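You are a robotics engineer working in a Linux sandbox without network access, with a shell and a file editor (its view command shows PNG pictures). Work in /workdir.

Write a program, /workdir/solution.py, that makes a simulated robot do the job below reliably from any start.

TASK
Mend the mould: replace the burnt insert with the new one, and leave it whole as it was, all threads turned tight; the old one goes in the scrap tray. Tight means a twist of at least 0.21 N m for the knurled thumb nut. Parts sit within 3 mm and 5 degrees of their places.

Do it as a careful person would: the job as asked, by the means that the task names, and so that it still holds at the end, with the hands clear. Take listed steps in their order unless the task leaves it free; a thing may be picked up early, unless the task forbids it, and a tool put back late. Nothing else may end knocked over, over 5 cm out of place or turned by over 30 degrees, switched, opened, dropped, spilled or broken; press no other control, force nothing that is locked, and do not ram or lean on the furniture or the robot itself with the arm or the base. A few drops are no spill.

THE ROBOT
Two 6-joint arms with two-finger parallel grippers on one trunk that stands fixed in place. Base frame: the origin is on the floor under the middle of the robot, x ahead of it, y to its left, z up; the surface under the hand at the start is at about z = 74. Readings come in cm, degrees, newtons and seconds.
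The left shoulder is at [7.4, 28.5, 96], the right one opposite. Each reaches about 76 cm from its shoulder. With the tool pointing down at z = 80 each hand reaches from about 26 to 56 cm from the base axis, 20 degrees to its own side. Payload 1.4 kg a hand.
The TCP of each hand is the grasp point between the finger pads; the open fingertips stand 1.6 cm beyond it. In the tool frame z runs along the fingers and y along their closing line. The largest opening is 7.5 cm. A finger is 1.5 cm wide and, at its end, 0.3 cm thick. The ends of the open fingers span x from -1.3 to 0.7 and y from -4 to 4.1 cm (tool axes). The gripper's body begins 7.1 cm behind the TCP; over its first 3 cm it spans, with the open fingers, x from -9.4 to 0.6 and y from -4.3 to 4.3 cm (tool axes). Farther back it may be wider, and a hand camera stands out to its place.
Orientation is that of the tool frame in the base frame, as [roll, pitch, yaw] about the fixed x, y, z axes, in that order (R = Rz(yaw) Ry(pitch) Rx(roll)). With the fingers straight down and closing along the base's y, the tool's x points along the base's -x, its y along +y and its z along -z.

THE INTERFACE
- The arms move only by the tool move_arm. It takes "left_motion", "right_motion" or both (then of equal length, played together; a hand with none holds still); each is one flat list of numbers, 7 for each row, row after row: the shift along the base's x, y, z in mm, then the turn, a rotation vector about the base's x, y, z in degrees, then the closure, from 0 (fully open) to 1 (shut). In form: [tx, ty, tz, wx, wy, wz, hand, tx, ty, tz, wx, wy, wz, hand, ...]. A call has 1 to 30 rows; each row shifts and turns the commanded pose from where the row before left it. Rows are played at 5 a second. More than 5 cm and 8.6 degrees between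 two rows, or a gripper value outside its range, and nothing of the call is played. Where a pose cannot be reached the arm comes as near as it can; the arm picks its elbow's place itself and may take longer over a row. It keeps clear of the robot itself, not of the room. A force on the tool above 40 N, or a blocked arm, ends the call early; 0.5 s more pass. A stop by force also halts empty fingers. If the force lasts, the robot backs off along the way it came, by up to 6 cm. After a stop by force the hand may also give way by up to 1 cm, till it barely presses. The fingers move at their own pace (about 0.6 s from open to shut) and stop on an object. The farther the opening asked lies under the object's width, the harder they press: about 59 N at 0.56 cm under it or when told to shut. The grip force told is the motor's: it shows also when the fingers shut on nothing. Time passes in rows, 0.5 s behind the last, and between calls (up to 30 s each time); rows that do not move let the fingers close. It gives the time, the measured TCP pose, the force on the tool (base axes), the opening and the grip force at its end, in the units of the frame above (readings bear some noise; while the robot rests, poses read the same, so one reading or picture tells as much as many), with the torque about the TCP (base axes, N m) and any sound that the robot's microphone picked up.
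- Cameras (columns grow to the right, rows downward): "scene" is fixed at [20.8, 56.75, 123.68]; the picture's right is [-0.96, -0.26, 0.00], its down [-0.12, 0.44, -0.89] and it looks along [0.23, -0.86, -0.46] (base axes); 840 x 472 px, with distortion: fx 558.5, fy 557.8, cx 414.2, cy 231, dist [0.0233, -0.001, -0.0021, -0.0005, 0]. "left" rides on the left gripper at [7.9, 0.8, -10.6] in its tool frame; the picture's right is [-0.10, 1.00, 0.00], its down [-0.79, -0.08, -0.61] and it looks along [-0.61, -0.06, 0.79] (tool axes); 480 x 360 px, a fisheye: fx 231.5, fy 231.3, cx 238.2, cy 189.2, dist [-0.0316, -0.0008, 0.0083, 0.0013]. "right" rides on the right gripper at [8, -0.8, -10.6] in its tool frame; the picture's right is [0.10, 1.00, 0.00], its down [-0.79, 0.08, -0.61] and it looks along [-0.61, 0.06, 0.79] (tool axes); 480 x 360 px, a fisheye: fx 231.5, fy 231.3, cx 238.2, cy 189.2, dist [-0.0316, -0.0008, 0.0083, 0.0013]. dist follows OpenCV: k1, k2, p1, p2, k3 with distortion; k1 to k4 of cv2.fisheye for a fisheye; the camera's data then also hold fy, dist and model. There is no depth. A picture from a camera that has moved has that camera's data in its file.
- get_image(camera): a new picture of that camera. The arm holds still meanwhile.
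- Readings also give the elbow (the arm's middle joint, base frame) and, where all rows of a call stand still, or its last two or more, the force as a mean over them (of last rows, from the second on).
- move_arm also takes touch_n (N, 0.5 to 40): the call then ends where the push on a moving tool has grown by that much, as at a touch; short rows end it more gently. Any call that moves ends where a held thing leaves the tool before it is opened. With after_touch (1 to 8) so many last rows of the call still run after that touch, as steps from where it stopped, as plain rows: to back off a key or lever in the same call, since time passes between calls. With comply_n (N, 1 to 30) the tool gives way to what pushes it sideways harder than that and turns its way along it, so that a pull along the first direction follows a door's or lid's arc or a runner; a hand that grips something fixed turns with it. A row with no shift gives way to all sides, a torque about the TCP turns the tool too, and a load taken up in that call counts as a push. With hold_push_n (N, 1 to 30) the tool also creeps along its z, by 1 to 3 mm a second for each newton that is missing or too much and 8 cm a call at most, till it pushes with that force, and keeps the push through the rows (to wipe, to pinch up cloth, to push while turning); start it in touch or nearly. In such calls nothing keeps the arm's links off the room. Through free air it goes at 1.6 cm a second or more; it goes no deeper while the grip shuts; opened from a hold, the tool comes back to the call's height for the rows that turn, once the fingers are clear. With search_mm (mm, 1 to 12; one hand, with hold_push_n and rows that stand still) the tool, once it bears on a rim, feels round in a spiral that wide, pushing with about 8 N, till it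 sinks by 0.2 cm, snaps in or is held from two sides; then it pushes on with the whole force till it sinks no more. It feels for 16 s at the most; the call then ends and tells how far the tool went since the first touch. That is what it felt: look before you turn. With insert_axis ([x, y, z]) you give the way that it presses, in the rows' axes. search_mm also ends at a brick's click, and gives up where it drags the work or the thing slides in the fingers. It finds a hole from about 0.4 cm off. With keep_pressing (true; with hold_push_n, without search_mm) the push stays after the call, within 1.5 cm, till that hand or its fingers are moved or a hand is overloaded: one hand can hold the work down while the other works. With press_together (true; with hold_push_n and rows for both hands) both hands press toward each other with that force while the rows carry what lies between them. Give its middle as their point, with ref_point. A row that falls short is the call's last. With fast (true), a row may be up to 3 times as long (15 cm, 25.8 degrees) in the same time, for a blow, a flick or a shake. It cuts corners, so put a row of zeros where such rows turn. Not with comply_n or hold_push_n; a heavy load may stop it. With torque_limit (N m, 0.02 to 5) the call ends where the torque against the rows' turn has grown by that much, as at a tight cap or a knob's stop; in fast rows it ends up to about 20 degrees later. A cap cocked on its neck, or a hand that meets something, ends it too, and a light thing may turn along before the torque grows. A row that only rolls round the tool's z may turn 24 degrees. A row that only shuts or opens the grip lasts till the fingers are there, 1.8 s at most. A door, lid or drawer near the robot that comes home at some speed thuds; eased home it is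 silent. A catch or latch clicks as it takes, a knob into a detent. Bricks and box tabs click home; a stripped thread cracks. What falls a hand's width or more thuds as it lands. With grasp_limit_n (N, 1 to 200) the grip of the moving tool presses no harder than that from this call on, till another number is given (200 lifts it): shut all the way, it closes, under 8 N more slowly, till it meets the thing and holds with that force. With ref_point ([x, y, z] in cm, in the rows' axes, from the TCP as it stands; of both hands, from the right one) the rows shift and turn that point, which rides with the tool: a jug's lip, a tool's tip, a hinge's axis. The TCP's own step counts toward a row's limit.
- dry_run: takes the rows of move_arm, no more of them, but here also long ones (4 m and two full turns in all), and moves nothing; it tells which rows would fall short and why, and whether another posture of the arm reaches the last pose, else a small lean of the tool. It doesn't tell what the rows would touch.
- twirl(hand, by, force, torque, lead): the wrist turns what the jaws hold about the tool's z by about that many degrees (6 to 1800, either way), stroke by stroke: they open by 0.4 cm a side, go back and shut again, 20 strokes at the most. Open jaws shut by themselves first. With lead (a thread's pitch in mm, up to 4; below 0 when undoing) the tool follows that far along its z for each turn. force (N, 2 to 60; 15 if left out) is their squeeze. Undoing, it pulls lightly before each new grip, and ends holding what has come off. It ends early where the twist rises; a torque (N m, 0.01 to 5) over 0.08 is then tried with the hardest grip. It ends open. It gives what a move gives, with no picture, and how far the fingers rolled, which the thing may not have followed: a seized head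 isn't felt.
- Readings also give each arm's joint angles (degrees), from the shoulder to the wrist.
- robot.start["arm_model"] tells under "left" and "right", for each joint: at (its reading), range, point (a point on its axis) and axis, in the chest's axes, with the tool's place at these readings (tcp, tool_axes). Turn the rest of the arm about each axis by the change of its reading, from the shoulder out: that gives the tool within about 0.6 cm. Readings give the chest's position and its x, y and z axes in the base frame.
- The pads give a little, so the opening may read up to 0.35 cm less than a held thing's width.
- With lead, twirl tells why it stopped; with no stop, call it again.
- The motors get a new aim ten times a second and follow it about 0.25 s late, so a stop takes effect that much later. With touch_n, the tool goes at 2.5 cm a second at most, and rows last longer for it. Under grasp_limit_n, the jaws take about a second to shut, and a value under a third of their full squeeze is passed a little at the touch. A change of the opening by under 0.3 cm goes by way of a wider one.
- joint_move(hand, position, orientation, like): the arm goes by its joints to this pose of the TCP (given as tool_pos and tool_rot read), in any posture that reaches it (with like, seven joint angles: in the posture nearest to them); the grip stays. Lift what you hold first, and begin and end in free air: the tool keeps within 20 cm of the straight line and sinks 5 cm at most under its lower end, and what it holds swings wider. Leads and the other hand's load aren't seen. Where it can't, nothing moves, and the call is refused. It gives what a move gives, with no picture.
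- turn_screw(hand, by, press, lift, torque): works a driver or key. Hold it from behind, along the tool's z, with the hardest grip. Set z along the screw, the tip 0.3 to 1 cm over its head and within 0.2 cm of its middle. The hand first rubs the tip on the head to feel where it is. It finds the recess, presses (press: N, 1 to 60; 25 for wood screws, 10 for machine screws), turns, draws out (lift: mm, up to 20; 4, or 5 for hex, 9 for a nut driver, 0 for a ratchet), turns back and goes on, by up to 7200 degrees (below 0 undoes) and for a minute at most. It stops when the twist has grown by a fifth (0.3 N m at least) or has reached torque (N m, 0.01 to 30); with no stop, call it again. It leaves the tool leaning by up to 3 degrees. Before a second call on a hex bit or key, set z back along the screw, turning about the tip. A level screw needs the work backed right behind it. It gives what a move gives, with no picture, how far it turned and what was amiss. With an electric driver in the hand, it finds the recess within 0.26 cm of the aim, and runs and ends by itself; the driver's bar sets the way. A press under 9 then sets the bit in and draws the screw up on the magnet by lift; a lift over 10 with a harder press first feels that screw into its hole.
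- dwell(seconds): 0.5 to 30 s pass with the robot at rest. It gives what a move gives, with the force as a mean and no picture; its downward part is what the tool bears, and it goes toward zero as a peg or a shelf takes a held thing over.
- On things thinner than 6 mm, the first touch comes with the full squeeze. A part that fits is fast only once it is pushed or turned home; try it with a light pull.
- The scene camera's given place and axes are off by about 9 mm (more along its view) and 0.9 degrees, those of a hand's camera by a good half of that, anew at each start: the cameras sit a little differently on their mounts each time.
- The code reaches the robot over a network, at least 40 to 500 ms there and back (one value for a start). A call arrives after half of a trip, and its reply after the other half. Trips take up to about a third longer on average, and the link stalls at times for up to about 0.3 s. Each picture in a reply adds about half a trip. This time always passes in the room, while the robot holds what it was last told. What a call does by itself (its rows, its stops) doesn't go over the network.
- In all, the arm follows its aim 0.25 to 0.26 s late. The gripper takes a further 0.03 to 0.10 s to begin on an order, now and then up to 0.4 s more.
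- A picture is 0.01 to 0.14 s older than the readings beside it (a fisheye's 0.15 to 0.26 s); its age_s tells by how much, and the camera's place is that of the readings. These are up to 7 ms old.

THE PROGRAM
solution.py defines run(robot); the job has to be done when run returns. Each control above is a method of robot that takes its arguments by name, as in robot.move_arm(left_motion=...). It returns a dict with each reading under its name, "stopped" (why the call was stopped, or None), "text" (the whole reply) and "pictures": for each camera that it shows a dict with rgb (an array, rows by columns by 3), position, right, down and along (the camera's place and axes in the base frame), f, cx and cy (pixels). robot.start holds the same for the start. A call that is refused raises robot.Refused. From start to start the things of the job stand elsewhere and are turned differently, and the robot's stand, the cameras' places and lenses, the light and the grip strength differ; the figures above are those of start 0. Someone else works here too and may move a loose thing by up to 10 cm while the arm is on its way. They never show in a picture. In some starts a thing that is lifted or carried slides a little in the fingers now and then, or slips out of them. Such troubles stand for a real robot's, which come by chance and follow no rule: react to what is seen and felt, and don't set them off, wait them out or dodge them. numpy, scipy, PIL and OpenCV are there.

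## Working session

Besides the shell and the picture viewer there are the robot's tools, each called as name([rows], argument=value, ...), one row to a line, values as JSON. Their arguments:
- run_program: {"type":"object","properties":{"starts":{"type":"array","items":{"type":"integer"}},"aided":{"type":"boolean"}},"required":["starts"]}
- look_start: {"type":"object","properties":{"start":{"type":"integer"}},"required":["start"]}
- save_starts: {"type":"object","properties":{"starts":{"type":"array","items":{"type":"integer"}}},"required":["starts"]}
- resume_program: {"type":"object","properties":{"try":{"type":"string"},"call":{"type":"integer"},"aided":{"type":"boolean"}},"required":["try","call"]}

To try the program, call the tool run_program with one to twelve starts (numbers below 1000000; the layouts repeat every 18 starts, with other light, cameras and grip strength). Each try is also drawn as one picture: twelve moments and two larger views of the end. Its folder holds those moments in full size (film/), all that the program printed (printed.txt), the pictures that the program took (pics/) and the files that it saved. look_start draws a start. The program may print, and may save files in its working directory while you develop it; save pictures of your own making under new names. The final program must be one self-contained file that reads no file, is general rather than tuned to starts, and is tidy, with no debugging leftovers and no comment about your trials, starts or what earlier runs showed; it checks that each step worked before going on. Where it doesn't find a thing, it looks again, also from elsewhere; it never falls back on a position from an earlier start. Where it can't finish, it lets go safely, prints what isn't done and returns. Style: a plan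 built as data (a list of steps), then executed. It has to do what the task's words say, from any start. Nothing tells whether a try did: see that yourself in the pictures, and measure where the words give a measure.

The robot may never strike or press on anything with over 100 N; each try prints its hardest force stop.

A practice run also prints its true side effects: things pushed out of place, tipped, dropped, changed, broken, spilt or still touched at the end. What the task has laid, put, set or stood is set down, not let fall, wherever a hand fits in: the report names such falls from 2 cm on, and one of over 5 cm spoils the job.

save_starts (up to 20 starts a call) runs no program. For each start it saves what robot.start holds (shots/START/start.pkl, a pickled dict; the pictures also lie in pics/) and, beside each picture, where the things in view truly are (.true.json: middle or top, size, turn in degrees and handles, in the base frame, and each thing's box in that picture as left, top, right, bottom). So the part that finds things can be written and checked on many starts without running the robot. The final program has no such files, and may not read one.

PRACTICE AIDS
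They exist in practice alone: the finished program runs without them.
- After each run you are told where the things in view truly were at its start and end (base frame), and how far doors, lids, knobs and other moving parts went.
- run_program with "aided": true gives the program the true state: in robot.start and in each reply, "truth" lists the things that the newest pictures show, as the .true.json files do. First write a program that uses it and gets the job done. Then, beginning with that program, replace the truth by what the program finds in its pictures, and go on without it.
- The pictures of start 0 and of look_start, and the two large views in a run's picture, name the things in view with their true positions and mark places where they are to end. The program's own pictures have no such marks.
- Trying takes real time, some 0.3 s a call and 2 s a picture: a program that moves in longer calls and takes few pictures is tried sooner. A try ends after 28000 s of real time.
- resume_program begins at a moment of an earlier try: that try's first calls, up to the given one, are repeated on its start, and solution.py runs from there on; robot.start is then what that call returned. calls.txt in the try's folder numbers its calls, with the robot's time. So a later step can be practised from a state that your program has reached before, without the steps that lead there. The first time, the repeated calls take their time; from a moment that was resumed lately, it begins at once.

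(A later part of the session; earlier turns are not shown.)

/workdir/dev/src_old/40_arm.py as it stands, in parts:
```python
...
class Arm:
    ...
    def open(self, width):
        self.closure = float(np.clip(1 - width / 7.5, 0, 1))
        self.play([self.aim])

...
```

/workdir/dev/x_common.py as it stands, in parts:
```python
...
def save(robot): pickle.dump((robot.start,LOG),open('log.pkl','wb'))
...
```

View /tmp/s.png

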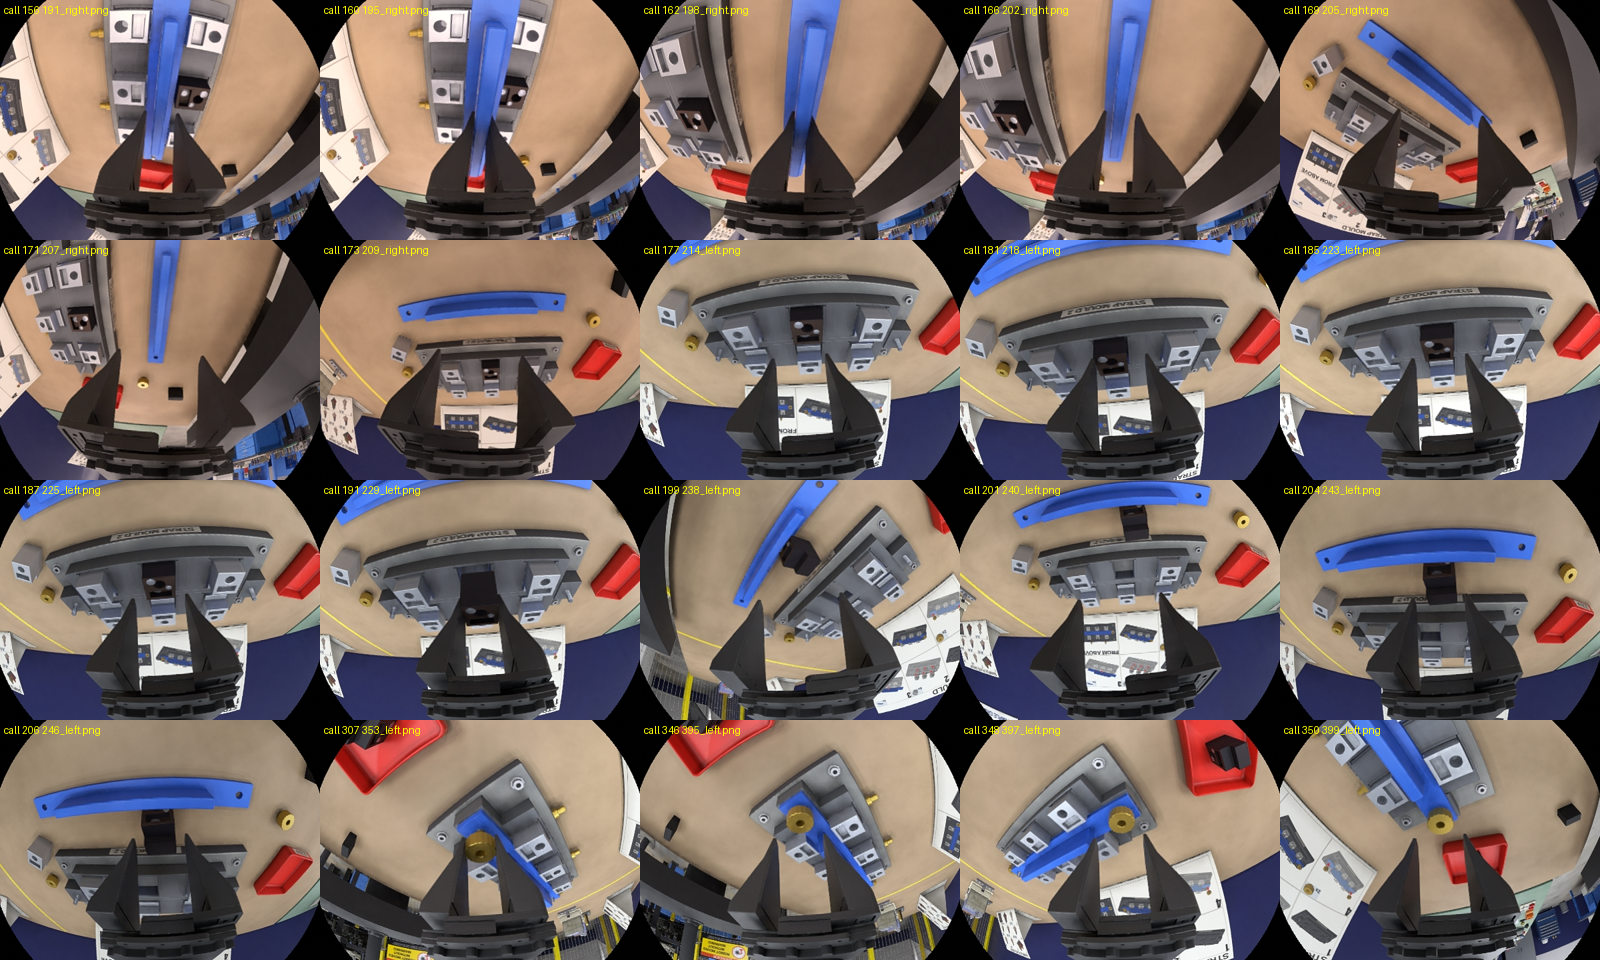

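run_program(starts=[1024,1025,1026,1027,1028,1029,1030,1031,1032,1033,1034,1035])

```text
start 1024: the program ran to its end; ended at 1036 s after 452 calls; force stops 0; side effects: none; picture: runs/034_start1024/film.png
truly, at the start (base frame, cm): insert middle [44.4, -4.5, 78.0], turned -90.0 degrees; insert middle [37.6, -18.4, 76.0], turned 87.0 degrees; insert middle [44.4, -19.5, 78.0], turned -90.0 degrees; insert middle [50.6, -4.5, 78.0], turned 90.0 degrees; insert middle [50.6, -12.0, 78.0], turned 90.0 degrees; insert middle [50.6, -19.5, 78.0], turned 90.0 degrees; clamp bar middle [47.5, -12.0, 80.3], turned -90.0 degrees; knurled thumb nut middle [47.5, 0.8, 80.1], turned -90.0 degrees; knurled thumb nut middle [47.5, -24.8, 80.1], turned -90.0 degrees; burnt insert middle [44.4, -12.0, 78.0], turned -90.0 degrees; mould scrap top [40.4, 12.4, 74.4], turned -86.0 degrees; jaw pad middle [25.5, 13.0, 75.7], turned -87.0 degrees; scrap tray middle [40.4, 12.4, 75.5], turned -86.0 degrees
truly, at the end (base frame, cm): insert middle [44.4, -4.5, 78.0], turned -90.0 degrees; insert middle [44.4, -12.0, 78.0], turned -90.0 degrees; insert middle [44.4, -19.5, 78.0], turned -90.0 degrees; insert middle [50.6, -4.5, 78.0], turned 90.0 degrees; insert middle [50.6, -12.0, 78.0], turned 90.0 degrees; insert middle [50.6, -19.5, 78.0], turned 90.0 degrees; clamp bar middle [47.5, -11.9, 80.3], turned 90.0 degrees; knurled thumb nut middle [47.5, 0.8, 80.1], turned -26.0 degrees; knurled thumb nut middle [47.5, -24.8, 80.1], turned -18.0 degrees; burnt insert middle [40.7, 12.6, 76.4], turned -40.0 degrees; mould scrap top [40.4, 12.4, 74.4], turned -86.0 degrees; jaw pad middle [25.5, 13.0, 75.7], turned -87.0 degrees; scrap tray middle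 [40.4, 12.4, 75.5], turned -86.0 degrees; black-tipped post strap middle [45.3, -65.5, 75.9], turned 0.0 degrees; pasted negative plate middle [45.3, -73.5, 81.6], turned 0.0 degrees
Trying to put the clamp bar back: the clamp bar lies otherwise than it was seen before.
The left nut is turned with 0.56 N m.
The right nut is turned with 0.53 N m.
The mould is mended.

start 1025: the program ran to its end; ended at 1029 s after 463 calls; force stops 0; side effects: none; picture: runs/034_start1025/film.png
truly, at the start (base frame, cm): insert middle [49.4, -9.5, 78.0], turned -90.0 degrees; insert middle [39.7, -41.9, 76.0], turned 12.0 degrees; insert middle [49.4, -24.5, 78.0], turned -90.0 degrees; insert middle [55.6, -9.5, 78.0], turned 90.0 degrees; insert middle [55.6, -17.0, 78.0], turned 90.0 degrees; insert middle [55.6, -24.5, 78.0], turned 90.0 degrees; clamp bar middle [52.5, -17.0, 80.3], turned -90.0 degrees; knurled thumb nut middle [52.5, -4.2, 80.1], turned -90.0 degrees; knurled thumb nut middle [52.5, -29.8, 80.1], turned -90.0 degrees; burnt insert middle [49.4, -17.0, 78.0], turned -90.0 degrees; mould scrap top [54.7, 13.5, 74.4], turned -102.0 degrees; jaw pad middle [30.5, 8.0, 75.7], turned -87.0 degrees; scrap tray middle [54.7, 13.5, 75.5], turned -102.0 degrees
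truly, at the end (base frame, cm): insert middle [49.4, -9.5, 78.0], turned -90.0 degrees; insert middle [49.4, -17.1, 78.0], turned -90.0 degrees; insert middle [49.4, -24.5, 78.0], turned -90.0 degrees; insert middle [55.6, -9.5, 78.0], turned 90.0 degrees; insert middle [55.6, -17.0, 78.0], turned 90.0 degrees; insert middle [55.6, -24.5, 78.0], turned 90.0 degrees; clamp bar middle [52.4, -17.0, 80.3], turned -90.0 degrees; knurled thumb nut middle [52.5, -4.2, 80.1], turned 20.0 degrees; knurled thumb nut middle [52.5, -29.8, 80.1], turned -13.0 degrees; burnt insert middle [54.4, 13.6, 76.4], turned -95.0 degrees; mould scrap top [54.7, 13.5, 74.4], turned -102.0 degrees; jaw pad middle [30.5, 8.0, 75.7], turned -87.0 degrees; jaw pad middle [49.5, 63.5, 75.7], turned -90.0 degrees; scrap tray middle [54.7, 13.5, 75.5], turned -102.0 degrees; gripper jaw middle [59.0, 63.5, 78.6], turned -90.0 degrees
The left nut is turned with 0.46 N m.
The right nut is turned with 0.51 N m.
The mould is mended.

start 1026: the program ran to its end; ended at 1214 s after 509 calls; force stops 0; side effects: none; picture: runs/034_start1026/film.png
truly, at the start (base frame, cm): insert middle [44.4, -9.5, 78.0], turned -90.0 degrees; insert middle [39.8, -40.1, 76.0], turned 35.0 degrees; insert middle [44.4, -24.5, 78.0], turned -90.0 degrees; insert middle [50.6, -9.5, 78.0], turned 90.0 degrees; insert middle [50.6, -17.0, 78.0], turned 90.0 degrees; insert middle [50.6, -24.5, 78.0], turned 90.0 degrees; clamp bar middle [47.5, -17.0, 80.3], turned -90.0 degrees; knurled thumb nut middle [47.5, -4.2, 80.1], turned -90.0 degrees; knurled thumb nut middle [47.5, -29.8, 80.1], turned -90.0 degrees; burnt insert middle [44.4, -17.0, 78.0], turned -90.0 degrees; mould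 scrap top [39.9, 7.4, 74.4], turned -72.0 degrees; lock pin middle [34.0, 63.1, 75.6], turned -90.0 degrees; jaw pad middle [44.5, 63.5, 75.7], turned -90.0 degrees; jaw pad middle [25.5, 8.0, 75.7], turned -87.0 degrees; gripper jaw middle [54.0, 63.5, 78.6], turned -90.0 degrees; scrap tray middle [39.9, 7.4, 75.5], turned -72.0 degrees
truly, at the end (base frame, cm): insert middle [44.4, -9.5, 78.0], turned -90.0 degrees; insert middle [44.4, -17.0, 78.0], turned -90.0 degrees; insert middle [44.4, -24.5, 78.0], turned -90.0 degrees; insert middle [50.6, -9.5, 78.0], turned 90.0 degrees; insert middle [50.6, -17.0, 78.0], turned 90.0 degrees; insert middle [50.6, -24.5, 78.0], turned 90.0 degrees; clamp bar middle [47.5, -17.0, 80.3], turned -90.0 degrees; knurled thumb nut middle [47.5, -4.2, 80.1], turned -10.0 degrees; knurled thumb nut middle [47.5, -29.8, 80.1], turned 67.0 degrees; burnt insert middle [40.1, 7.6, 76.4], turned -39.0 degrees; mould scrap top [39.9, 7.4, 74.4], turned -72.0 degrees; lock pin middle [34.0, 63.1, 75.6], turned -90.0 degrees; jaw pad middle [25.5, 8.0, 75.7], turned -87.0 degrees; jaw pad middle [44.5, 63.5, 75.7], turned -90.0 degrees; scrap tray middle [39.9, 7.4, 75.5], turned -72.0 degrees; gripper jaw middle [54.0, 63.5, 78.6], turned -90.0 degrees
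The left nut is turned with 0.48 N m.
Trying to screw the right nut tight: the right nut slipped out of the fingers.
Trying to screw the right nut tight: the fingers did not close on the right nut.
Trying to screw the right nut tight: the right nut lies otherwise than it was seen before.
Trying to screw the right nut tight: the right nut slipped out of the fingers.
The right nut is turned with 0.48 N m.
The mould is mended.

start 1027: the program ran to its end; ended at 1091 s after 491 calls; force stops 0; side effects: none; picture: runs/034_start1027/film.png
truly, at the start (base frame, cm): insert middle [44.4, -4.5, 78.0], turned -90.0 degrees; insert middle [38.0, -33.5, 76.0], turned 32.0 degrees; insert middle [44.4, -19.5, 78.0], turned -90.0 degrees; insert middle [50.6, -4.5, 78.0], turned 90.0 degrees; insert middle [50.6, -12.0, 78.0], turned 90.0 degrees; insert middle [50.6, -19.5, 78.0], turned 90.0 degrees; clamp bar middle [47.5, -12.0, 80.3], turned -90.0 degrees; knurled thumb nut middle [47.5, 0.8, 80.1], turned -90.0 degrees; knurled thumb nut middle [47.5, -24.8, 80.1], turned -90.0 degrees; burnt insert middle [44.4, -12.0, 78.0], turned -90.0 degrees; mould scrap top [43.5, 13.3, 74.4], turned 20.0 degrees; jaw pad middle [25.5, 13.0, 75.7], turned -87.0 degrees; scrap tray middle [43.5, 13.3, 75.5], turned 20.0 degrees
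truly, at the end (base frame, cm): insert middle [44.4, -4.5, 78.0], turned -90.0 degrees; insert middle [44.3, -12.0, 78.0], turned -90.0 degrees; insert middle [44.4, -19.5, 78.0], turned -90.0 degrees; insert middle [50.6, -4.5, 78.0], turned 90.0 degrees; insert middle [50.6, -12.0, 78.0], turned 90.0 degrees; insert middle [50.6, -19.5, 78.0], turned 90.0 degrees; clamp bar middle [47.5, -12.1, 80.3], turned -90.0 degrees; knurled thumb nut middle [47.5, 0.8, 80.1], turned 92.0 degrees; knurled thumb nut middle [47.5, -24.8, 80.1], turned -12.0 degrees; burnt insert middle [43.1, 12.2, 76.4], turned -33.0 degrees; mould scrap top [43.5, 13.3, 74.4], turned 20.0 degrees; jaw pad middle [25.5, 13.0, 75.7], turned -87.0 degrees; scrap tray middle [43.5, 13.3, 75.5], turned 20.0 degrees; lock pin middle [34.0, 68.1, 75.6], turned -90.0 degrees; black-tipped post strap middle [45.3, -65.5, 75.9], turned 0.0 degrees; jaw pad middle [44.5, 68.5, 75.7], turned -90.0 degrees
Trying to screw the left nut tight: the left nut has slid in the fingers.
Trying to screw the left nut tight: the left nut has slid in the fingers.
The left nut is turned with 0.56 N m.
The right nut is turned with 0.57 N m.
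The mould is mended.

start 1028: the program ran to its end; ended at 989 s after 440 calls; force stops 0; side effects: none; picture: runs/034_start1028/film.png
truly, at the start (base frame, cm): insert middle [44.4, 0.5, 78.0], turned -90.0 degrees; insert middle [33.9, -30.6, 76.0], turned 74.0 degrees; insert middle [44.4, -14.5, 78.0], turned -90.0 degrees; insert middle [50.6, 0.5, 78.0], turned 90.0 degrees; insert middle [50.6, -7.0, 78.0], turned 90.0 degrees; insert middle [50.6, -14.5, 78.0], turned 90.0 degrees; clamp bar middle [47.5, -7.0, 80.3], turned -90.0 degrees; knurled thumb nut middle [47.5, 5.8, 80.1], turned -90.0 degrees; knurled thumb nut middle [47.5, -19.8, 80.1], turned -90.0 degrees; burnt insert middle [44.4, -7.0, 78.0], turned -90.0 degrees; mould scrap top [44.4, 20.6, 74.4], turned -54.0 degrees; jaw pad middle [25.5, 18.0, 75.7], turned -87.0 degrees; scrap tray middle [44.4, 20.6, 75.5], turned -54.0 degrees
truly, at the end (base frame, cm): insert middle [44.4, 0.5, 78.0], turned -90.0 degrees; insert middle [44.4, -7.1, 78.0], turned -91.0 degrees; insert middle [44.4, -14.5, 78.0], turned -90.0 degrees; insert middle [50.6, 0.5, 78.0], turned 90.0 degrees; insert middle [50.6, -7.0, 78.0], turned 90.0 degrees; insert middle [50.6, -14.5, 78.0], turned 90.0 degrees; clamp bar middle [47.5, -6.9, 80.3], turned -90.0 degrees; knurled thumb nut middle [47.5, 5.8, 80.1], turned -36.0 degrees; knurled thumb nut middle [47.5, -19.8, 80.1], turned -9.0 degrees; burnt insert middle [44.3, 20.6, 76.4], turned -30.0 degrees; mould scrap top [44.4, 20.6, 74.4], turned -54.0 degrees; jaw pad middle [25.5, 18.0, 75.7], turned -87.0 degrees; scrap tray middle [44.4, 20.6, 75.5], turned -54.0 degrees; black-tipped post strap middle [45.3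, -60.5, 75.9], turned 0.0 degrees; pasted negative plate middle [45.3, -68.5, 81.6], turned 0.0 degrees
The left nut is turned with 0.52 N m.
Trying to screw the right nut tight: the right nut is not where it was.
The right nut is turned with 0.59 N m.
The mould is mended.

start 1029: the program ran to its end; ended at 1098 s after 455 calls; force stops 0; side effects: none; picture: runs/034_start1029/film.png
truly, at the start (base frame, cm): insert middle [49.4, -9.5, 78.0], turned -90.0 degrees; insert middle [45.7, -37.7, 76.0], turned -46.0 degrees; insert middle [49.4, -24.5, 78.0], turned -90.0 degrees; insert middle [55.6, -9.5, 78.0], turned 90.0 degrees; insert middle [55.6, -17.0, 78.0], turned 90.0 degrees; insert middle [55.6, -24.5, 78.0], turned 90.0 degrees; clamp bar middle [52.5, -17.0, 80.3], turned -90.0 degrees; knurled thumb nut middle [52.5, -4.2, 80.1], turned -90.0 degrees; knurled thumb nut middle [52.5, -29.8, 80.1], turned -90.0 degrees; burnt insert middle [49.4, -17.0, 78.0], turned -90.0 degrees; mould scrap top [60.6, 10.9, 74.4], turned -86.0 degrees; jaw pad middle [30.5, 8.0, 75.7], turned -87.0 degrees; scrap tray middle [60.6, 10.9, 75.5], turned -86.0 degrees
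truly, at the end (base frame, cm): insert middle [49.4, -9.5, 78.0], turned -90.0 degrees; insert middle [49.4, -17.1, 78.0], turned -90.0 degrees; insert middle [49.4, -24.5, 78.0], turned -90.0 degrees; insert middle [55.6, -9.5, 78.0], turned 90.0 degrees; insert middle [55.6, -17.0, 78.0], turned 90.0 degrees; insert middle [55.6, -24.5, 78.0], turned 90.0 degrees; clamp bar middle [52.6, -16.9, 80.3], turned -90.0 degrees; knurled thumb nut middle [52.5, -4.2, 80.1], turned 39.0 degrees; knurled thumb nut middle [52.5, -29.8, 80.1], turned -17.0 degrees; burnt insert middle [60.6, 10.9, 76.4], turned -82.0 degrees; mould scrap top [60.6, 10.9, 74.4], turned -86.0 degrees; jaw pad middle [30.5, 8.0, 75.7], turned -87.0 degrees; lock pin middle [39.0, 63.1, 75.6], turned -90.0 degrees; jaw pad middle [49.5, 63.5, 75.7], turned -90.0 degrees
The left nut is turned with 0.50 N m.
The right nut is turned with 0.51 N m.
The mould is mended.

start 1030: the program ran to its end; ended at 1020 s after 417 calls; force stops 0; side effects: none; picture: runs/034_start1030/film.png
truly, at the start (base frame, cm): insert middle [44.4, 0.5, 78.0], turned -90.0 degrees; insert middle [27.5, -11.8, 76.0], turned -57.0 degrees; insert middle [44.4, -14.5, 78.0], turned -90.0 degrees; insert middle [50.6, 0.5, 78.0], turned 90.0 degrees; insert middle [50.6, -7.0, 78.0], turned 90.0 degrees; insert middle [50.6, -14.5, 78.0], turned 90.0 degrees; clamp bar middle [47.5, -7.0, 80.3], turned -90.0 degrees; knurled thumb nut middle [47.5, 5.8, 80.1], turned -90.0 degrees; knurled thumb nut middle [47.5, -19.8, 80.1], turned -90.0 degrees; burnt insert middle [44.4, -7.0, 78.0], turned -90.0 degrees; mould scrap top [49.1, 24.0, 74.4], turned -128.0 degrees; jaw pad middle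 [25.5, 18.0, 75.7], turned -87.0 degrees; scrap tray middle [49.1, 24.0, 75.5], turned -128.0 degrees
truly, at the end (base frame, cm): insert middle [44.4, 0.5, 78.0], turned -90.0 degrees; insert middle [44.4, -7.0, 78.0], turned -90.0 degrees; insert middle [44.4, -14.5, 78.0], turned -90.0 degrees; insert middle [50.6, 0.5, 78.0], turned 90.0 degrees; insert middle [50.6, -7.0, 78.0], turned 90.0 degrees; insert middle [50.6, -14.5, 78.0], turned 90.0 degrees; clamp bar middle [47.5, -7.1, 80.3], turned -90.0 degrees; knurled thumb nut middle [47.5, 5.8, 80.1], turned -31.0 degrees; knurled thumb nut middle [47.5, -19.8, 80.1], turned 3.0 degrees; burnt insert middle [49.3, 24.2, 76.4], turned -29.0 degrees; mould scrap top [49.1, 24.0, 74.4], turned -128.0 degrees; jaw pad middle [25.5, 18.0, 75.7], turned -87.0 degrees; scrap tray middle [49.1, 24.0, 75.5], turned -128.0 degrees; black-tipped post strap middle [45.3, -60.5, 75.9], turned 0.0 degrees; pasted negative plate middle [45.3, -68.5, 81.6], turned 0.0 degrees; lock pin middle [34.0, 73.1, 75.6], turned -90.0 degrees
The left nut is turned with 0.56 N m.
The right nut is turned with 0.61 N m.
The mould is mended.

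start 1031: the program ran to its end; ended at 1209 s after 444 calls; force stops 0; side effects: none; picture: runs/034_start1031/film.png
truly, at the start (base frame, cm): insert middle [44.4, 0.5, 78.0], turned -90.0 degrees; insert middle [34.4, -25.0, 76.0], turned 161.0 degrees; insert middle [44.4, -14.5, 78.0], turned -90.0 degrees; insert middle [50.6, 0.5, 78.0], turned 90.0 degrees; insert middle [50.6, -7.0, 78.0], turned 90.0 degrees; insert middle [50.6, -14.5, 78.0], turned 90.0 degrees; clamp bar middle [47.5, -7.0, 80.3], turned -90.0 degrees; knurled thumb nut middle [47.5, 5.8, 80.1], turned -90.0 degrees; knurled thumb nut middle [47.5, -19.8, 80.1], turned -90.0 degrees; burnt insert middle [44.4, -7.0, 78.0], turned -90.0 degrees; mould scrap top [48.4, 24.8, 74.4], turned -113.0 degrees; jaw pad middle [25.5, 18.0, 75.7], turned -87.0 degrees; black-tipped post strap middle [45.3, -60.5, 75.9], turned 0.0 degrees; pasted negative plate middle [45.3, -68.5, 81.6], turned 0.0 degrees; scrap tray middle [48.4, 24.8, 75.5], turned -113.0 degrees; pasted negative plate middle [45.3, -72.1, 81.6], turned 0.0 degrees
truly, at the end (base frame, cm): insert middle [44.4, 0.5, 78.0], turned -90.0 degrees; insert middle [44.4, -7.0, 78.0], turned -90.0 degrees; insert middle [44.4, -14.5, 78.0], turned -90.0 degrees; insert middle [50.6, 0.5, 78.0], turned 90.0 degrees; insert middle [50.6, -7.0, 78.0], turned 90.0 degrees; insert middle [50.6, -14.5, 78.0], turned 90.0 degrees; clamp bar middle [47.4, -7.1, 80.3], turned -90.0 degrees; knurled thumb nut middle [47.5, 5.8, 80.1], turned -19.0 degrees; knurled thumb nut middle [47.5, -19.8, 80.1], turned 101.0 degrees; burnt insert middle [48.9, 24.6, 76.4], turned -151.0 degrees; mould scrap top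 [48.4, 24.8, 74.4], turned -113.0 degrees; jaw pad middle [25.5, 18.0, 75.7], turned -87.0 degrees; scrap tray middle [48.4, 24.8, 75.5], turned -113.0 degrees; black-tipped post strap middle [45.3, -60.5, 75.9], turned 0.0 degrees; pasted negative plate middle [45.3, -68.5, 81.6], turned 0.0 degrees; pasted negative plate middle [45.3, -72.1, 81.6], turned 0.0 degrees
The left nut is turned with 0.56 N m.
Trying to screw the right nut tight: the right nut has slid in the fingers.
The right nut is turned with 0.46 N m.
The mould is mended.

start 1032: the program ran to its end; ended at 959 s after 421 calls; force stops 0; side effects: none; picture: runs/034_start1032/film.png
truly, at the start (base frame, cm): insert middle [44.4, 5.5, 78.0], turned -90.0 degrees; insert middle [52.1, -25.7, 76.0], turned 160.0 degrees; insert middle [44.4, -9.5, 78.0], turned -90.0 degrees; insert middle [50.6, 5.5, 78.0], turned 90.0 degrees; insert middle [50.6, -2.0, 78.0], turned 90.0 degrees; insert middle [50.6, -9.5, 78.0], turned 90.0 degrees; clamp bar middle [47.5, -2.0, 80.3], turned -90.0 degrees; knurled thumb nut middle [47.5, 10.8, 80.1], turned -90.0 degrees; knurled thumb nut middle [47.5, -14.8, 80.1], turned -90.0 degrees; burnt insert middle [44.4, -2.0, 78.0], turned -90.0 degrees; mould scrap top [39.0, 20.3, 74.4], turned -93.0 degrees; jaw pad middle [25.5, 23.0, 75.7], turned -87.0 degrees; scrap tray middle [39.0, 20.3, 75.5], turned -93.0 degrees; pasted negative plate middle [45.3, -63.5, 81.6], turned 0.0 degrees; black-tipped post strap middle [45.3, -55.5, 75.9], turned 0.0 degrees; pasted negative plate middle [45.3, -67.1, 81.6], turned 0.0 degrees
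truly, at the end (base frame, cm): insert middle [44.4, 5.5, 78.0], turned -90.0 degrees; insert middle [44.3, -2.1, 78.0], turned -90.0 degrees; insert middle [44.4, -9.5, 78.0], turned -90.0 degrees; insert middle [50.6, 5.5, 78.0], turned 90.0 degrees; insert middle [50.6, -2.0, 78.0], turned 90.0 degrees; insert middle [50.6, -9.5, 78.0], turned 90.0 degrees; clamp bar middle [47.5, -2.0, 80.3], turned -90.0 degrees; knurled thumb nut middle [47.5, 10.8, 80.1], turned -27.0 degrees; knurled thumb nut middle [47.5, -14.8, 80.1], turned 2.0 degrees; burnt insert middle [38.7, 20.7, 76.4], turned -8.0 degrees; mould scrap top [39.0, 20.3, 74.4], turned -93.0 degrees; jaw pad middle [25.5, 23.0, 75.7], turned -87.0 degrees; scrap tray middle [39.0, 20.3, 75.5], turned -93.0 degrees; black-tipped post strap middle [45.3, -55.5, 75.9], turned 0.0 degrees; pasted negative plate middle [45.3, -63.5, 81.6], turned 0.0 degrees; pasted negative plate middle [45.3, -67.1, 81.6], turned 0.0 degrees
The left nut is turned with 0.51 N m.
The right nut is turned with 0.52 N m.
The mould is mended.

start 1033: the program ran to its end; ended at 1926 s after 592 calls; force stops 0; side effects: none; picture: runs/034_start1033/film.png
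truly, at the start (base frame, cm): insert middle [44.4, 5.5, 78.0], turned -90.0 degrees; insert middle [32.6, 7.8, 76.0], turned 75.0 degrees; insert middle [44.4, -9.5, 78.0], turned -90.0 degrees; insert middle [50.6, 5.5, 78.0], turned 90.0 degrees; insert middle [50.6, -2.0, 78.0], turned 90.0 degrees; insert middle [50.6, -9.5, 78.0], turned 90.0 degrees; clamp bar middle [47.5, -2.0, 80.3], turned -90.0 degrees; knurled thumb nut middle [47.5, 10.8, 80.1], turned -90.0 degrees; knurled thumb nut middle [47.5, -14.8, 80.1], turned -90.0 degrees; burnt insert middle [44.4, -2.0, 78.0], turned -90.0 degrees; mould scrap top [39.4, 27.9, 74.4], turned -117.0 degrees; jaw pad middle [25.5, 23.0, 75.7], turned -87.0 degrees; scrap tray middle [39.4, 27.9, 75.5], turned -117.0 degrees; pasted negative plate middle [45.3, -63.5, 81.6], turned 0.0 degrees; black-tipped post strap middle [45.3, -55.5, 75.9], turned 0.0 degrees; pasted negative plate middle [45.3, -67.1, 81.6], turned 0.0 degrees
truly, at the end (base frame, cm): insert middle [44.4, 5.5, 78.0], turned -90.0 degrees; insert middle [32.6, 7.8, 76.0], turned 75.0 degrees; insert middle [44.4, -9.5, 78.0], turned -90.0 degrees; insert middle [50.6, 5.5, 78.0], turned 90.0 degrees; insert middle [50.6, -2.0, 78.0], turned 90.0 degrees; insert middle [50.6, -9.5, 78.0], turned 90.0 degrees; clamp bar middle [32.3, -14.8, 76.0], turned -90.0 degrees; knurled thumb nut middle [48.6, 19.7, 75.0], turned -57.0 degrees; knurled thumb nut middle [48.6, -24.0, 75.0], turned -71.0 degrees; burnt insert middle [42.7, 0.5, 79.6], turned 123.0 degrees; mould scrap top [39.4, 27.9, 74.4], turned -117.0 degrees; jaw pad middle [25.5, 23.0, 75.7], turned -87.0 degrees; scrap tray middle [39.4, 27.9, 75.5], turned -117.0 degrees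; black-tipped post strap middle [45.3, -55.5, 75.9], turned 0.0 degrees; pasted negative plate middle [45.3, -63.5, 81.6], turned 0.0 degrees; pasted negative plate middle [45.3, -67.1, 81.6], turned 0.0 degrees
Trying to lift off the clamp bar: the clamp bar slipped out of the fingers.
Trying to put the burnt insert in the scrap tray: the burnt insert slipped out of the fingers.
Trying to put the burnt insert in the scrap tray: the fingers met something on the way down to the burnt insert.
Trying to put the burnt insert in the scrap tray: the burnt insert is not where it was.
Trying to put the burnt insert in the scrap tray: the burnt insert is nowhere to be seen.
Trying to put the burnt insert in the scrap tray: the burnt insert is nowhere to be seen.
Trying to put the burnt insert in the scrap tray: the burnt insert is nowhere to be seen.
Trying to put the burnt insert in the scrap tray: the burnt insert is nowhere to be seen.
Trying to put the burnt insert in the scrap tray: the burnt insert is nowhere to be seen.
Trying to put the burnt insert in the scrap tray: the burnt insert lies otherwise than it was seen before.
Trying to put the burnt insert in the scrap tray: the burnt insert is nowhere to be seen.
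Trying to put the burnt insert in the scrap tray: the burnt insert is nowhere to be seen.
Trying to put the burnt insert in the scrap tray: the burnt insert is nowhere to be seen.
Trying to put the burnt insert in the scrap tray: the burnt insert is nowhere to be seen.
Trying to put the burnt insert in the scrap tray: the burnt insert is nowhere to be seen.
Not done: put the burnt insert in the scrap tray; fit the new insert; put the clamp bar back; screw the left nut tight; screw the right nut tight.

start 1034: the program ran to its end; ended at 1011 s after 457 calls; force stops 0; side effects: none; picture: runs/034_start1034/film.png
truly, at the start (base frame, cm): insert middle [44.4, -4.5, 78.0], turned -90.0 degrees; insert middle [42.1, -34.0, 76.0], turned 64.0 degrees; insert middle [44.4, -19.5, 78.0], turned -90.0 degrees; insert middle [50.6, -4.5, 78.0], turned 90.0 degrees; insert middle [50.6, -12.0, 78.0], turned 90.0 degrees; insert middle [50.6, -19.5, 78.0], turned 90.0 degrees; clamp bar middle [47.5, -12.0, 80.3], turned -90.0 degrees; knurled thumb nut middle [47.5, 0.8, 80.1], turned -90.0 degrees; knurled thumb nut middle [47.5, -24.8, 80.1], turned -90.0 degrees; burnt insert middle [44.4, -12.0, 78.0], turned -90.0 degrees; mould scrap top [57.2, 14.5, 74.4], turned -80.0 degrees; lock pin middle [34.0, 68.1, 75.6], turned -90.0 degrees; jaw pad middle [25.5, 13.0, 75.7], turned -87.0 degrees; jaw pad middle [44.5, 68.5, 75.7], turned -90.0 degrees; black-tipped post strap middle [45.3, -65.5, 75.9], turned 0.0 degrees; pasted negative plate middle [45.3, -73.5, 81.6], turned 0.0 degrees
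truly, at the end (base frame, cm): insert middle [44.4, -4.5, 78.0], turned -90.0 degrees; insert middle [44.4, -12.0, 78.0], turned -90.0 degrees; insert middle [44.4, -19.5, 78.0], turned -90.0 degrees; insert middle [50.6, -4.5, 78.0], turned 90.0 degrees; insert middle [50.6, -12.0, 78.0], turned 90.0 degrees; insert middle [50.6, -19.5, 78.0], turned 90.0 degrees; clamp bar middle [47.4, -12.0, 80.3], turned -90.0 degrees; knurled thumb nut middle [47.5, 0.8, 80.1], turned -116.0 degrees; knurled thumb nut middle [47.5, -24.8, 80.1], turned -1.0 degrees; burnt insert middle [56.8, 14.5, 76.4], turned -112.0 degrees; mould scrap top [57.2, 14.5, 74.4], turned -80.0 degrees; jaw pad middle [25.5, 13.0, 75.7], turned -87.0 degrees; lock pin middle [34.0, 68.1, 75.6], turned -90.0 degrees; jaw pad middle [44.5, 68.5, 75.7], turned -90.0 degrees; scrap tray middle [57.2, 14.5, 75.5], turned -80.0 degrees; black-tipped post strap middle [45.3, -65.5, 75.9], turned 0.0 degrees
The left nut is turned with 0.46 N m.
The right nut is turned with 0.47 N m.
The mould is mended.

start 1035: the program ran to its end; ended at 1091 s after 436 calls; force stops 0; side effects: none; picture: runs/034_start1035/film.png
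truly, at the start (base frame, cm): insert middle [44.4, -9.5, 78.0], turned -90.0 degrees; insert middle [29.1, -36.0, 76.0], turned 31.0 degrees; insert middle [44.4, -24.5, 78.0], turned -90.0 degrees; insert middle [50.6, -9.5, 78.0], turned 90.0 degrees; insert middle [50.6, -17.0, 78.0], turned 90.0 degrees; insert middle [50.6, -24.5, 78.0], turned 90.0 degrees; clamp bar middle [47.5, -17.0, 80.3], turned -90.0 degrees; knurled thumb nut middle [47.5, -4.2, 80.1], turned -90.0 degrees; knurled thumb nut middle [47.5, -29.8, 80.1], turned -90.0 degrees; burnt insert middle [44.4, -17.0, 78.0], turned -90.0 degrees; mould scrap top [50.4, 15.1, 74.4], turned -65.0 degrees; lock pin middle [34.0, 63.1, 75.6], turned -90.0 degrees; jaw pad middle [44.5, 63.5, 75.7], turned -90.0 degrees; gripper jaw middle [54.0, 63.5, 78.6], turned -90.0 degrees; jaw pad middle [25.5, 8.0, 75.7], turned -87.0 degrees; scrap tray middle [50.4, 15.1, 75.5], turned -65.0 degrees
truly, at the end (base frame, cm): insert middle [44.4, -9.5, 78.0], turned -90.0 degrees; insert middle [44.4, -17.0, 78.0], turned -90.0 degrees; insert middle [44.4, -24.5, 78.0], turned -90.0 degrees; insert middle [50.6, -9.5, 78.0], turned 90.0 degrees; insert middle [50.6, -17.0, 78.0], turned 90.0 degrees; insert middle [50.6, -24.5, 78.0], turned 90.0 degrees; clamp bar middle [47.4, -17.0, 80.3], turned -90.0 degrees; knurled thumb nut middle [47.5, -4.2, 80.1], turned 34.0 degrees; knurled thumb nut middle [47.5, -29.8, 80.1], turned -13.0 degrees; burnt insert middle [50.3, 15.2, 76.4], turned 143.0 degrees; mould scrap top [50.4, 15.1, 74.4], turned -65.0 degrees; lock pin middle [34.0, 63.1, 75.6], turned -90.0 degrees; jaw pad middle [25.5, 8.0, 75.7], turned -87.0 degrees; jaw pad middle [44.5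, 63.5, 75.7], turned -90.0 degrees; scrap tray middle [50.4, 15.1, 75.5], turned -65.0 degrees; gripper jaw middle [54.0, 63.5, 78.6], turned -90.0 degrees
The left nut is turned with 0.65 N m.
The right nut is turned with 0.55 N m.
The mould is mended.
```

View /workdir/runs/034_start1033/film.png

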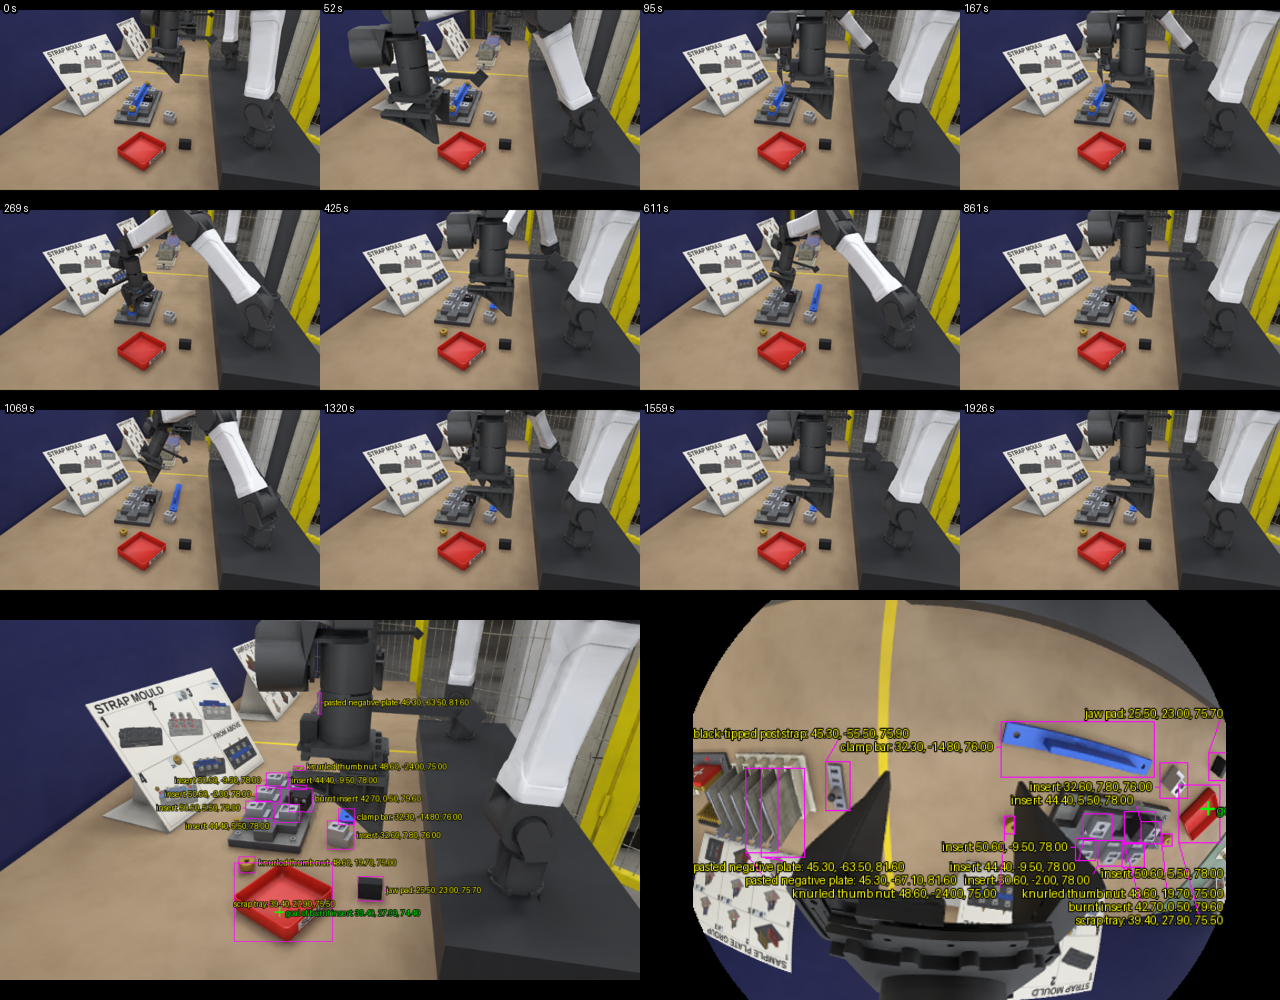

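```bash
cd /workdir/dev; md5sum ../solution.py solution_033.py; cat > pv.py <<'E'
import sys,glob
from PIL import Image,ImageDraw
def pics(run):
    d=f'/workdir/runs/{run}'
    n=lambda f:int(f.split('/')[-1].split('_')[0])
    fs=[f for f in sorted(glob.glob(d+'/pics/*.png'),key=n) if n(f)>0]
    cs=[(int(l.split()[0]),float(l.split()[1])) for l in open(d+'/calls.txt') if 'get_image' in l]
    return list(zip(cs,fs))
if __name__=='__main__':
    run,a,b=sys.argv[1],int(sys.argv[2]),int(sys.argv[3]); cols=int(sys.argv[4]) if len(sys.argv)>4 else 5; st=int(sys.argv[5]) if len(sys.argv)>5 else 1
    P=[p for p in pics(run) if a<=p[0][0]<=b][::st][:cols*(cols-1)]
    W=1600//cols; H=W*3//4
    S=Image.new('RGB',(W*cols,H*((len(P)+cols-1)//cols)))
    for k,((c,t),f) in enumerate(P):
        im=Image.open(f).convert('RGB').resize((W,H)); ImageDraw.Draw(im).text((4,4),f'call {c} {t:.0f}s '+f.split('/')[-1],fill='yellow'); S.paste(im,(k%cols*W,k//cols*H))
    S.save('/tmp/s.png')
E
python3 - <<'E'
from pv import *
print([(c,int(t)) for (c,t),f in pics('034_start1033') if c>150][:70])
E
grep -a dwell ../runs/034_start1033/calls.txt
```

```text
1226a737b0e08588622ea374c27818fa  ../solution.py
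1226a737b0e08588622ea374c27818fa  solution_033.py
[(153, 372), (155, 375), (164, 395), (167, 406), (169, 409), (173, 419), (175, 422), (179, 429), (182, 433), (186, 443), (190, 452), (194, 462), (201, 475), (203, 482), (205, 490), (207, 498), (210, 513), (212, 520), (214, 527), (216, 532), (218, 540), (221, 548), (223, 555), (225, 561), (227, 578), (229, 584), (232, 592), (236, 601), (240, 610), (244, 619), (246, 624), (248, 631), (250, 639), (253, 651), (255, 658), (257, 667), (259, 671), (261, 677), (263, 682), (265, 688), (269, 704), (273, 711), (275, 718), (277, 725), (279, 729), (282, 738), (284, 747), (286, 756), (288, 760), (290, 767), (293, 776), (295, 783), (297, 792), (299, 812), (301, 819), (303, 828), (305, 837), (307, 845), (309, 852), (312, 864), (314, 871), (316, 882), (318, 887), (320, 894), (323, 903), (325, 908), (327, 915), (329, 932), (331, 938), (333, 944)]
159 386.5 s dwell
196 466.6 s dwell
```

```bash
cd /workdir/dev; python3 pv.py 034_start1033 190 260 5
```

```text
(no output)
```

View /tmp/s.png

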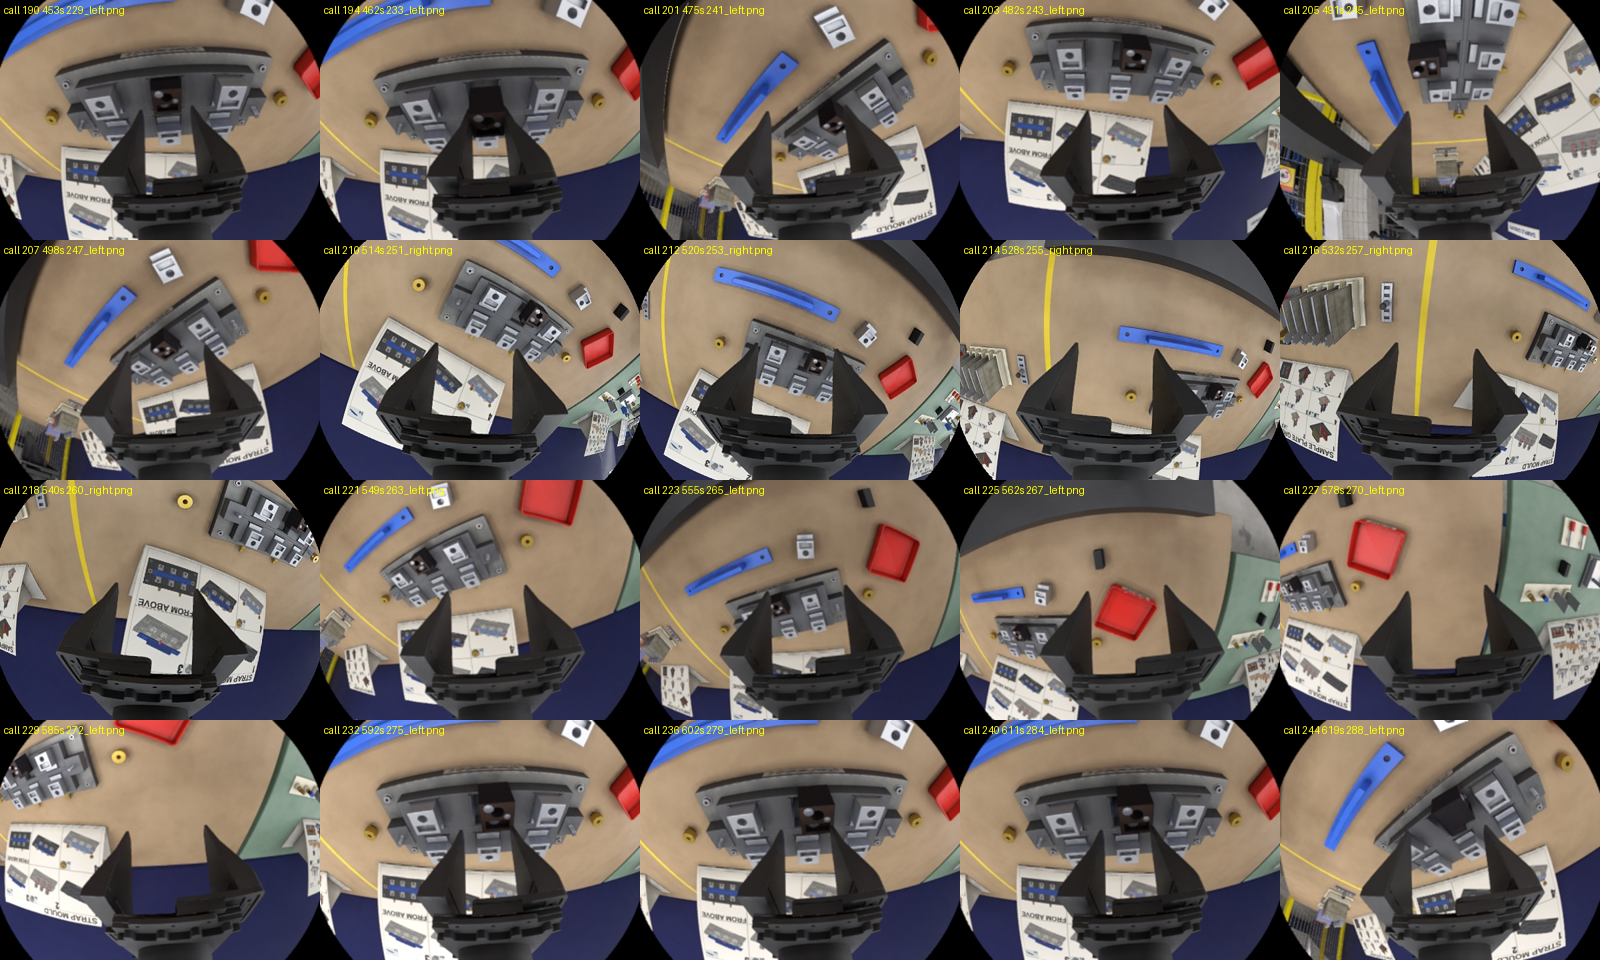

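```bash
cd /workdir/dev; python3 - <<'E'
from pv import *
print([(c,int(t),f.split('_')[-1][0]) for (c,t),f in pics('034_start1024') if 150<c<300])
E
python3 pv.py 034_start1024 232 290 5
```

```text
[(159, 376, 'l'), (161, 379, 'l'), (165, 385, 'l'), (169, 396, 'r'), (171, 400, 'r'), (175, 409, 'r'), (177, 413, 'r'), (181, 420, 'r'), (184, 424, 'r'), (187, 430, 'r'), (189, 433, 'r'), (193, 442, 'r'), (196, 449, 'r'), (198, 451, 'r'), (202, 457, 'r'), (205, 473, 'r'), (207, 477, 'r'), (211, 486, 'r'), (213, 490, 'r'), (217, 496, 'r'), (220, 503, 'r'), (222, 507, 'r'), (226, 516, 'r'), (229, 524, 'r'), (231, 528, 'r'), (235, 534, 'r'), (239, 540, 'r'), (242, 545, 'r'), (245, 550, 'r'), (248, 556, 'r'), (250, 560, 'r'), (254, 569, 'r'), (257, 578, 'r'), (259, 581, 'r'), (261, 583, 'r'), (265, 591, 'r'), (269, 598, 'r'), (273, 607, 'l'), (275, 611, 'l'), (277, 614, 'l'), (280, 618, 'l'), (284, 627, 'l'), (288, 636, 'l'), (290, 639, 'l'), (294, 648, 'l'), (297, 654, 'l'), (299, 657, 'l')]
```

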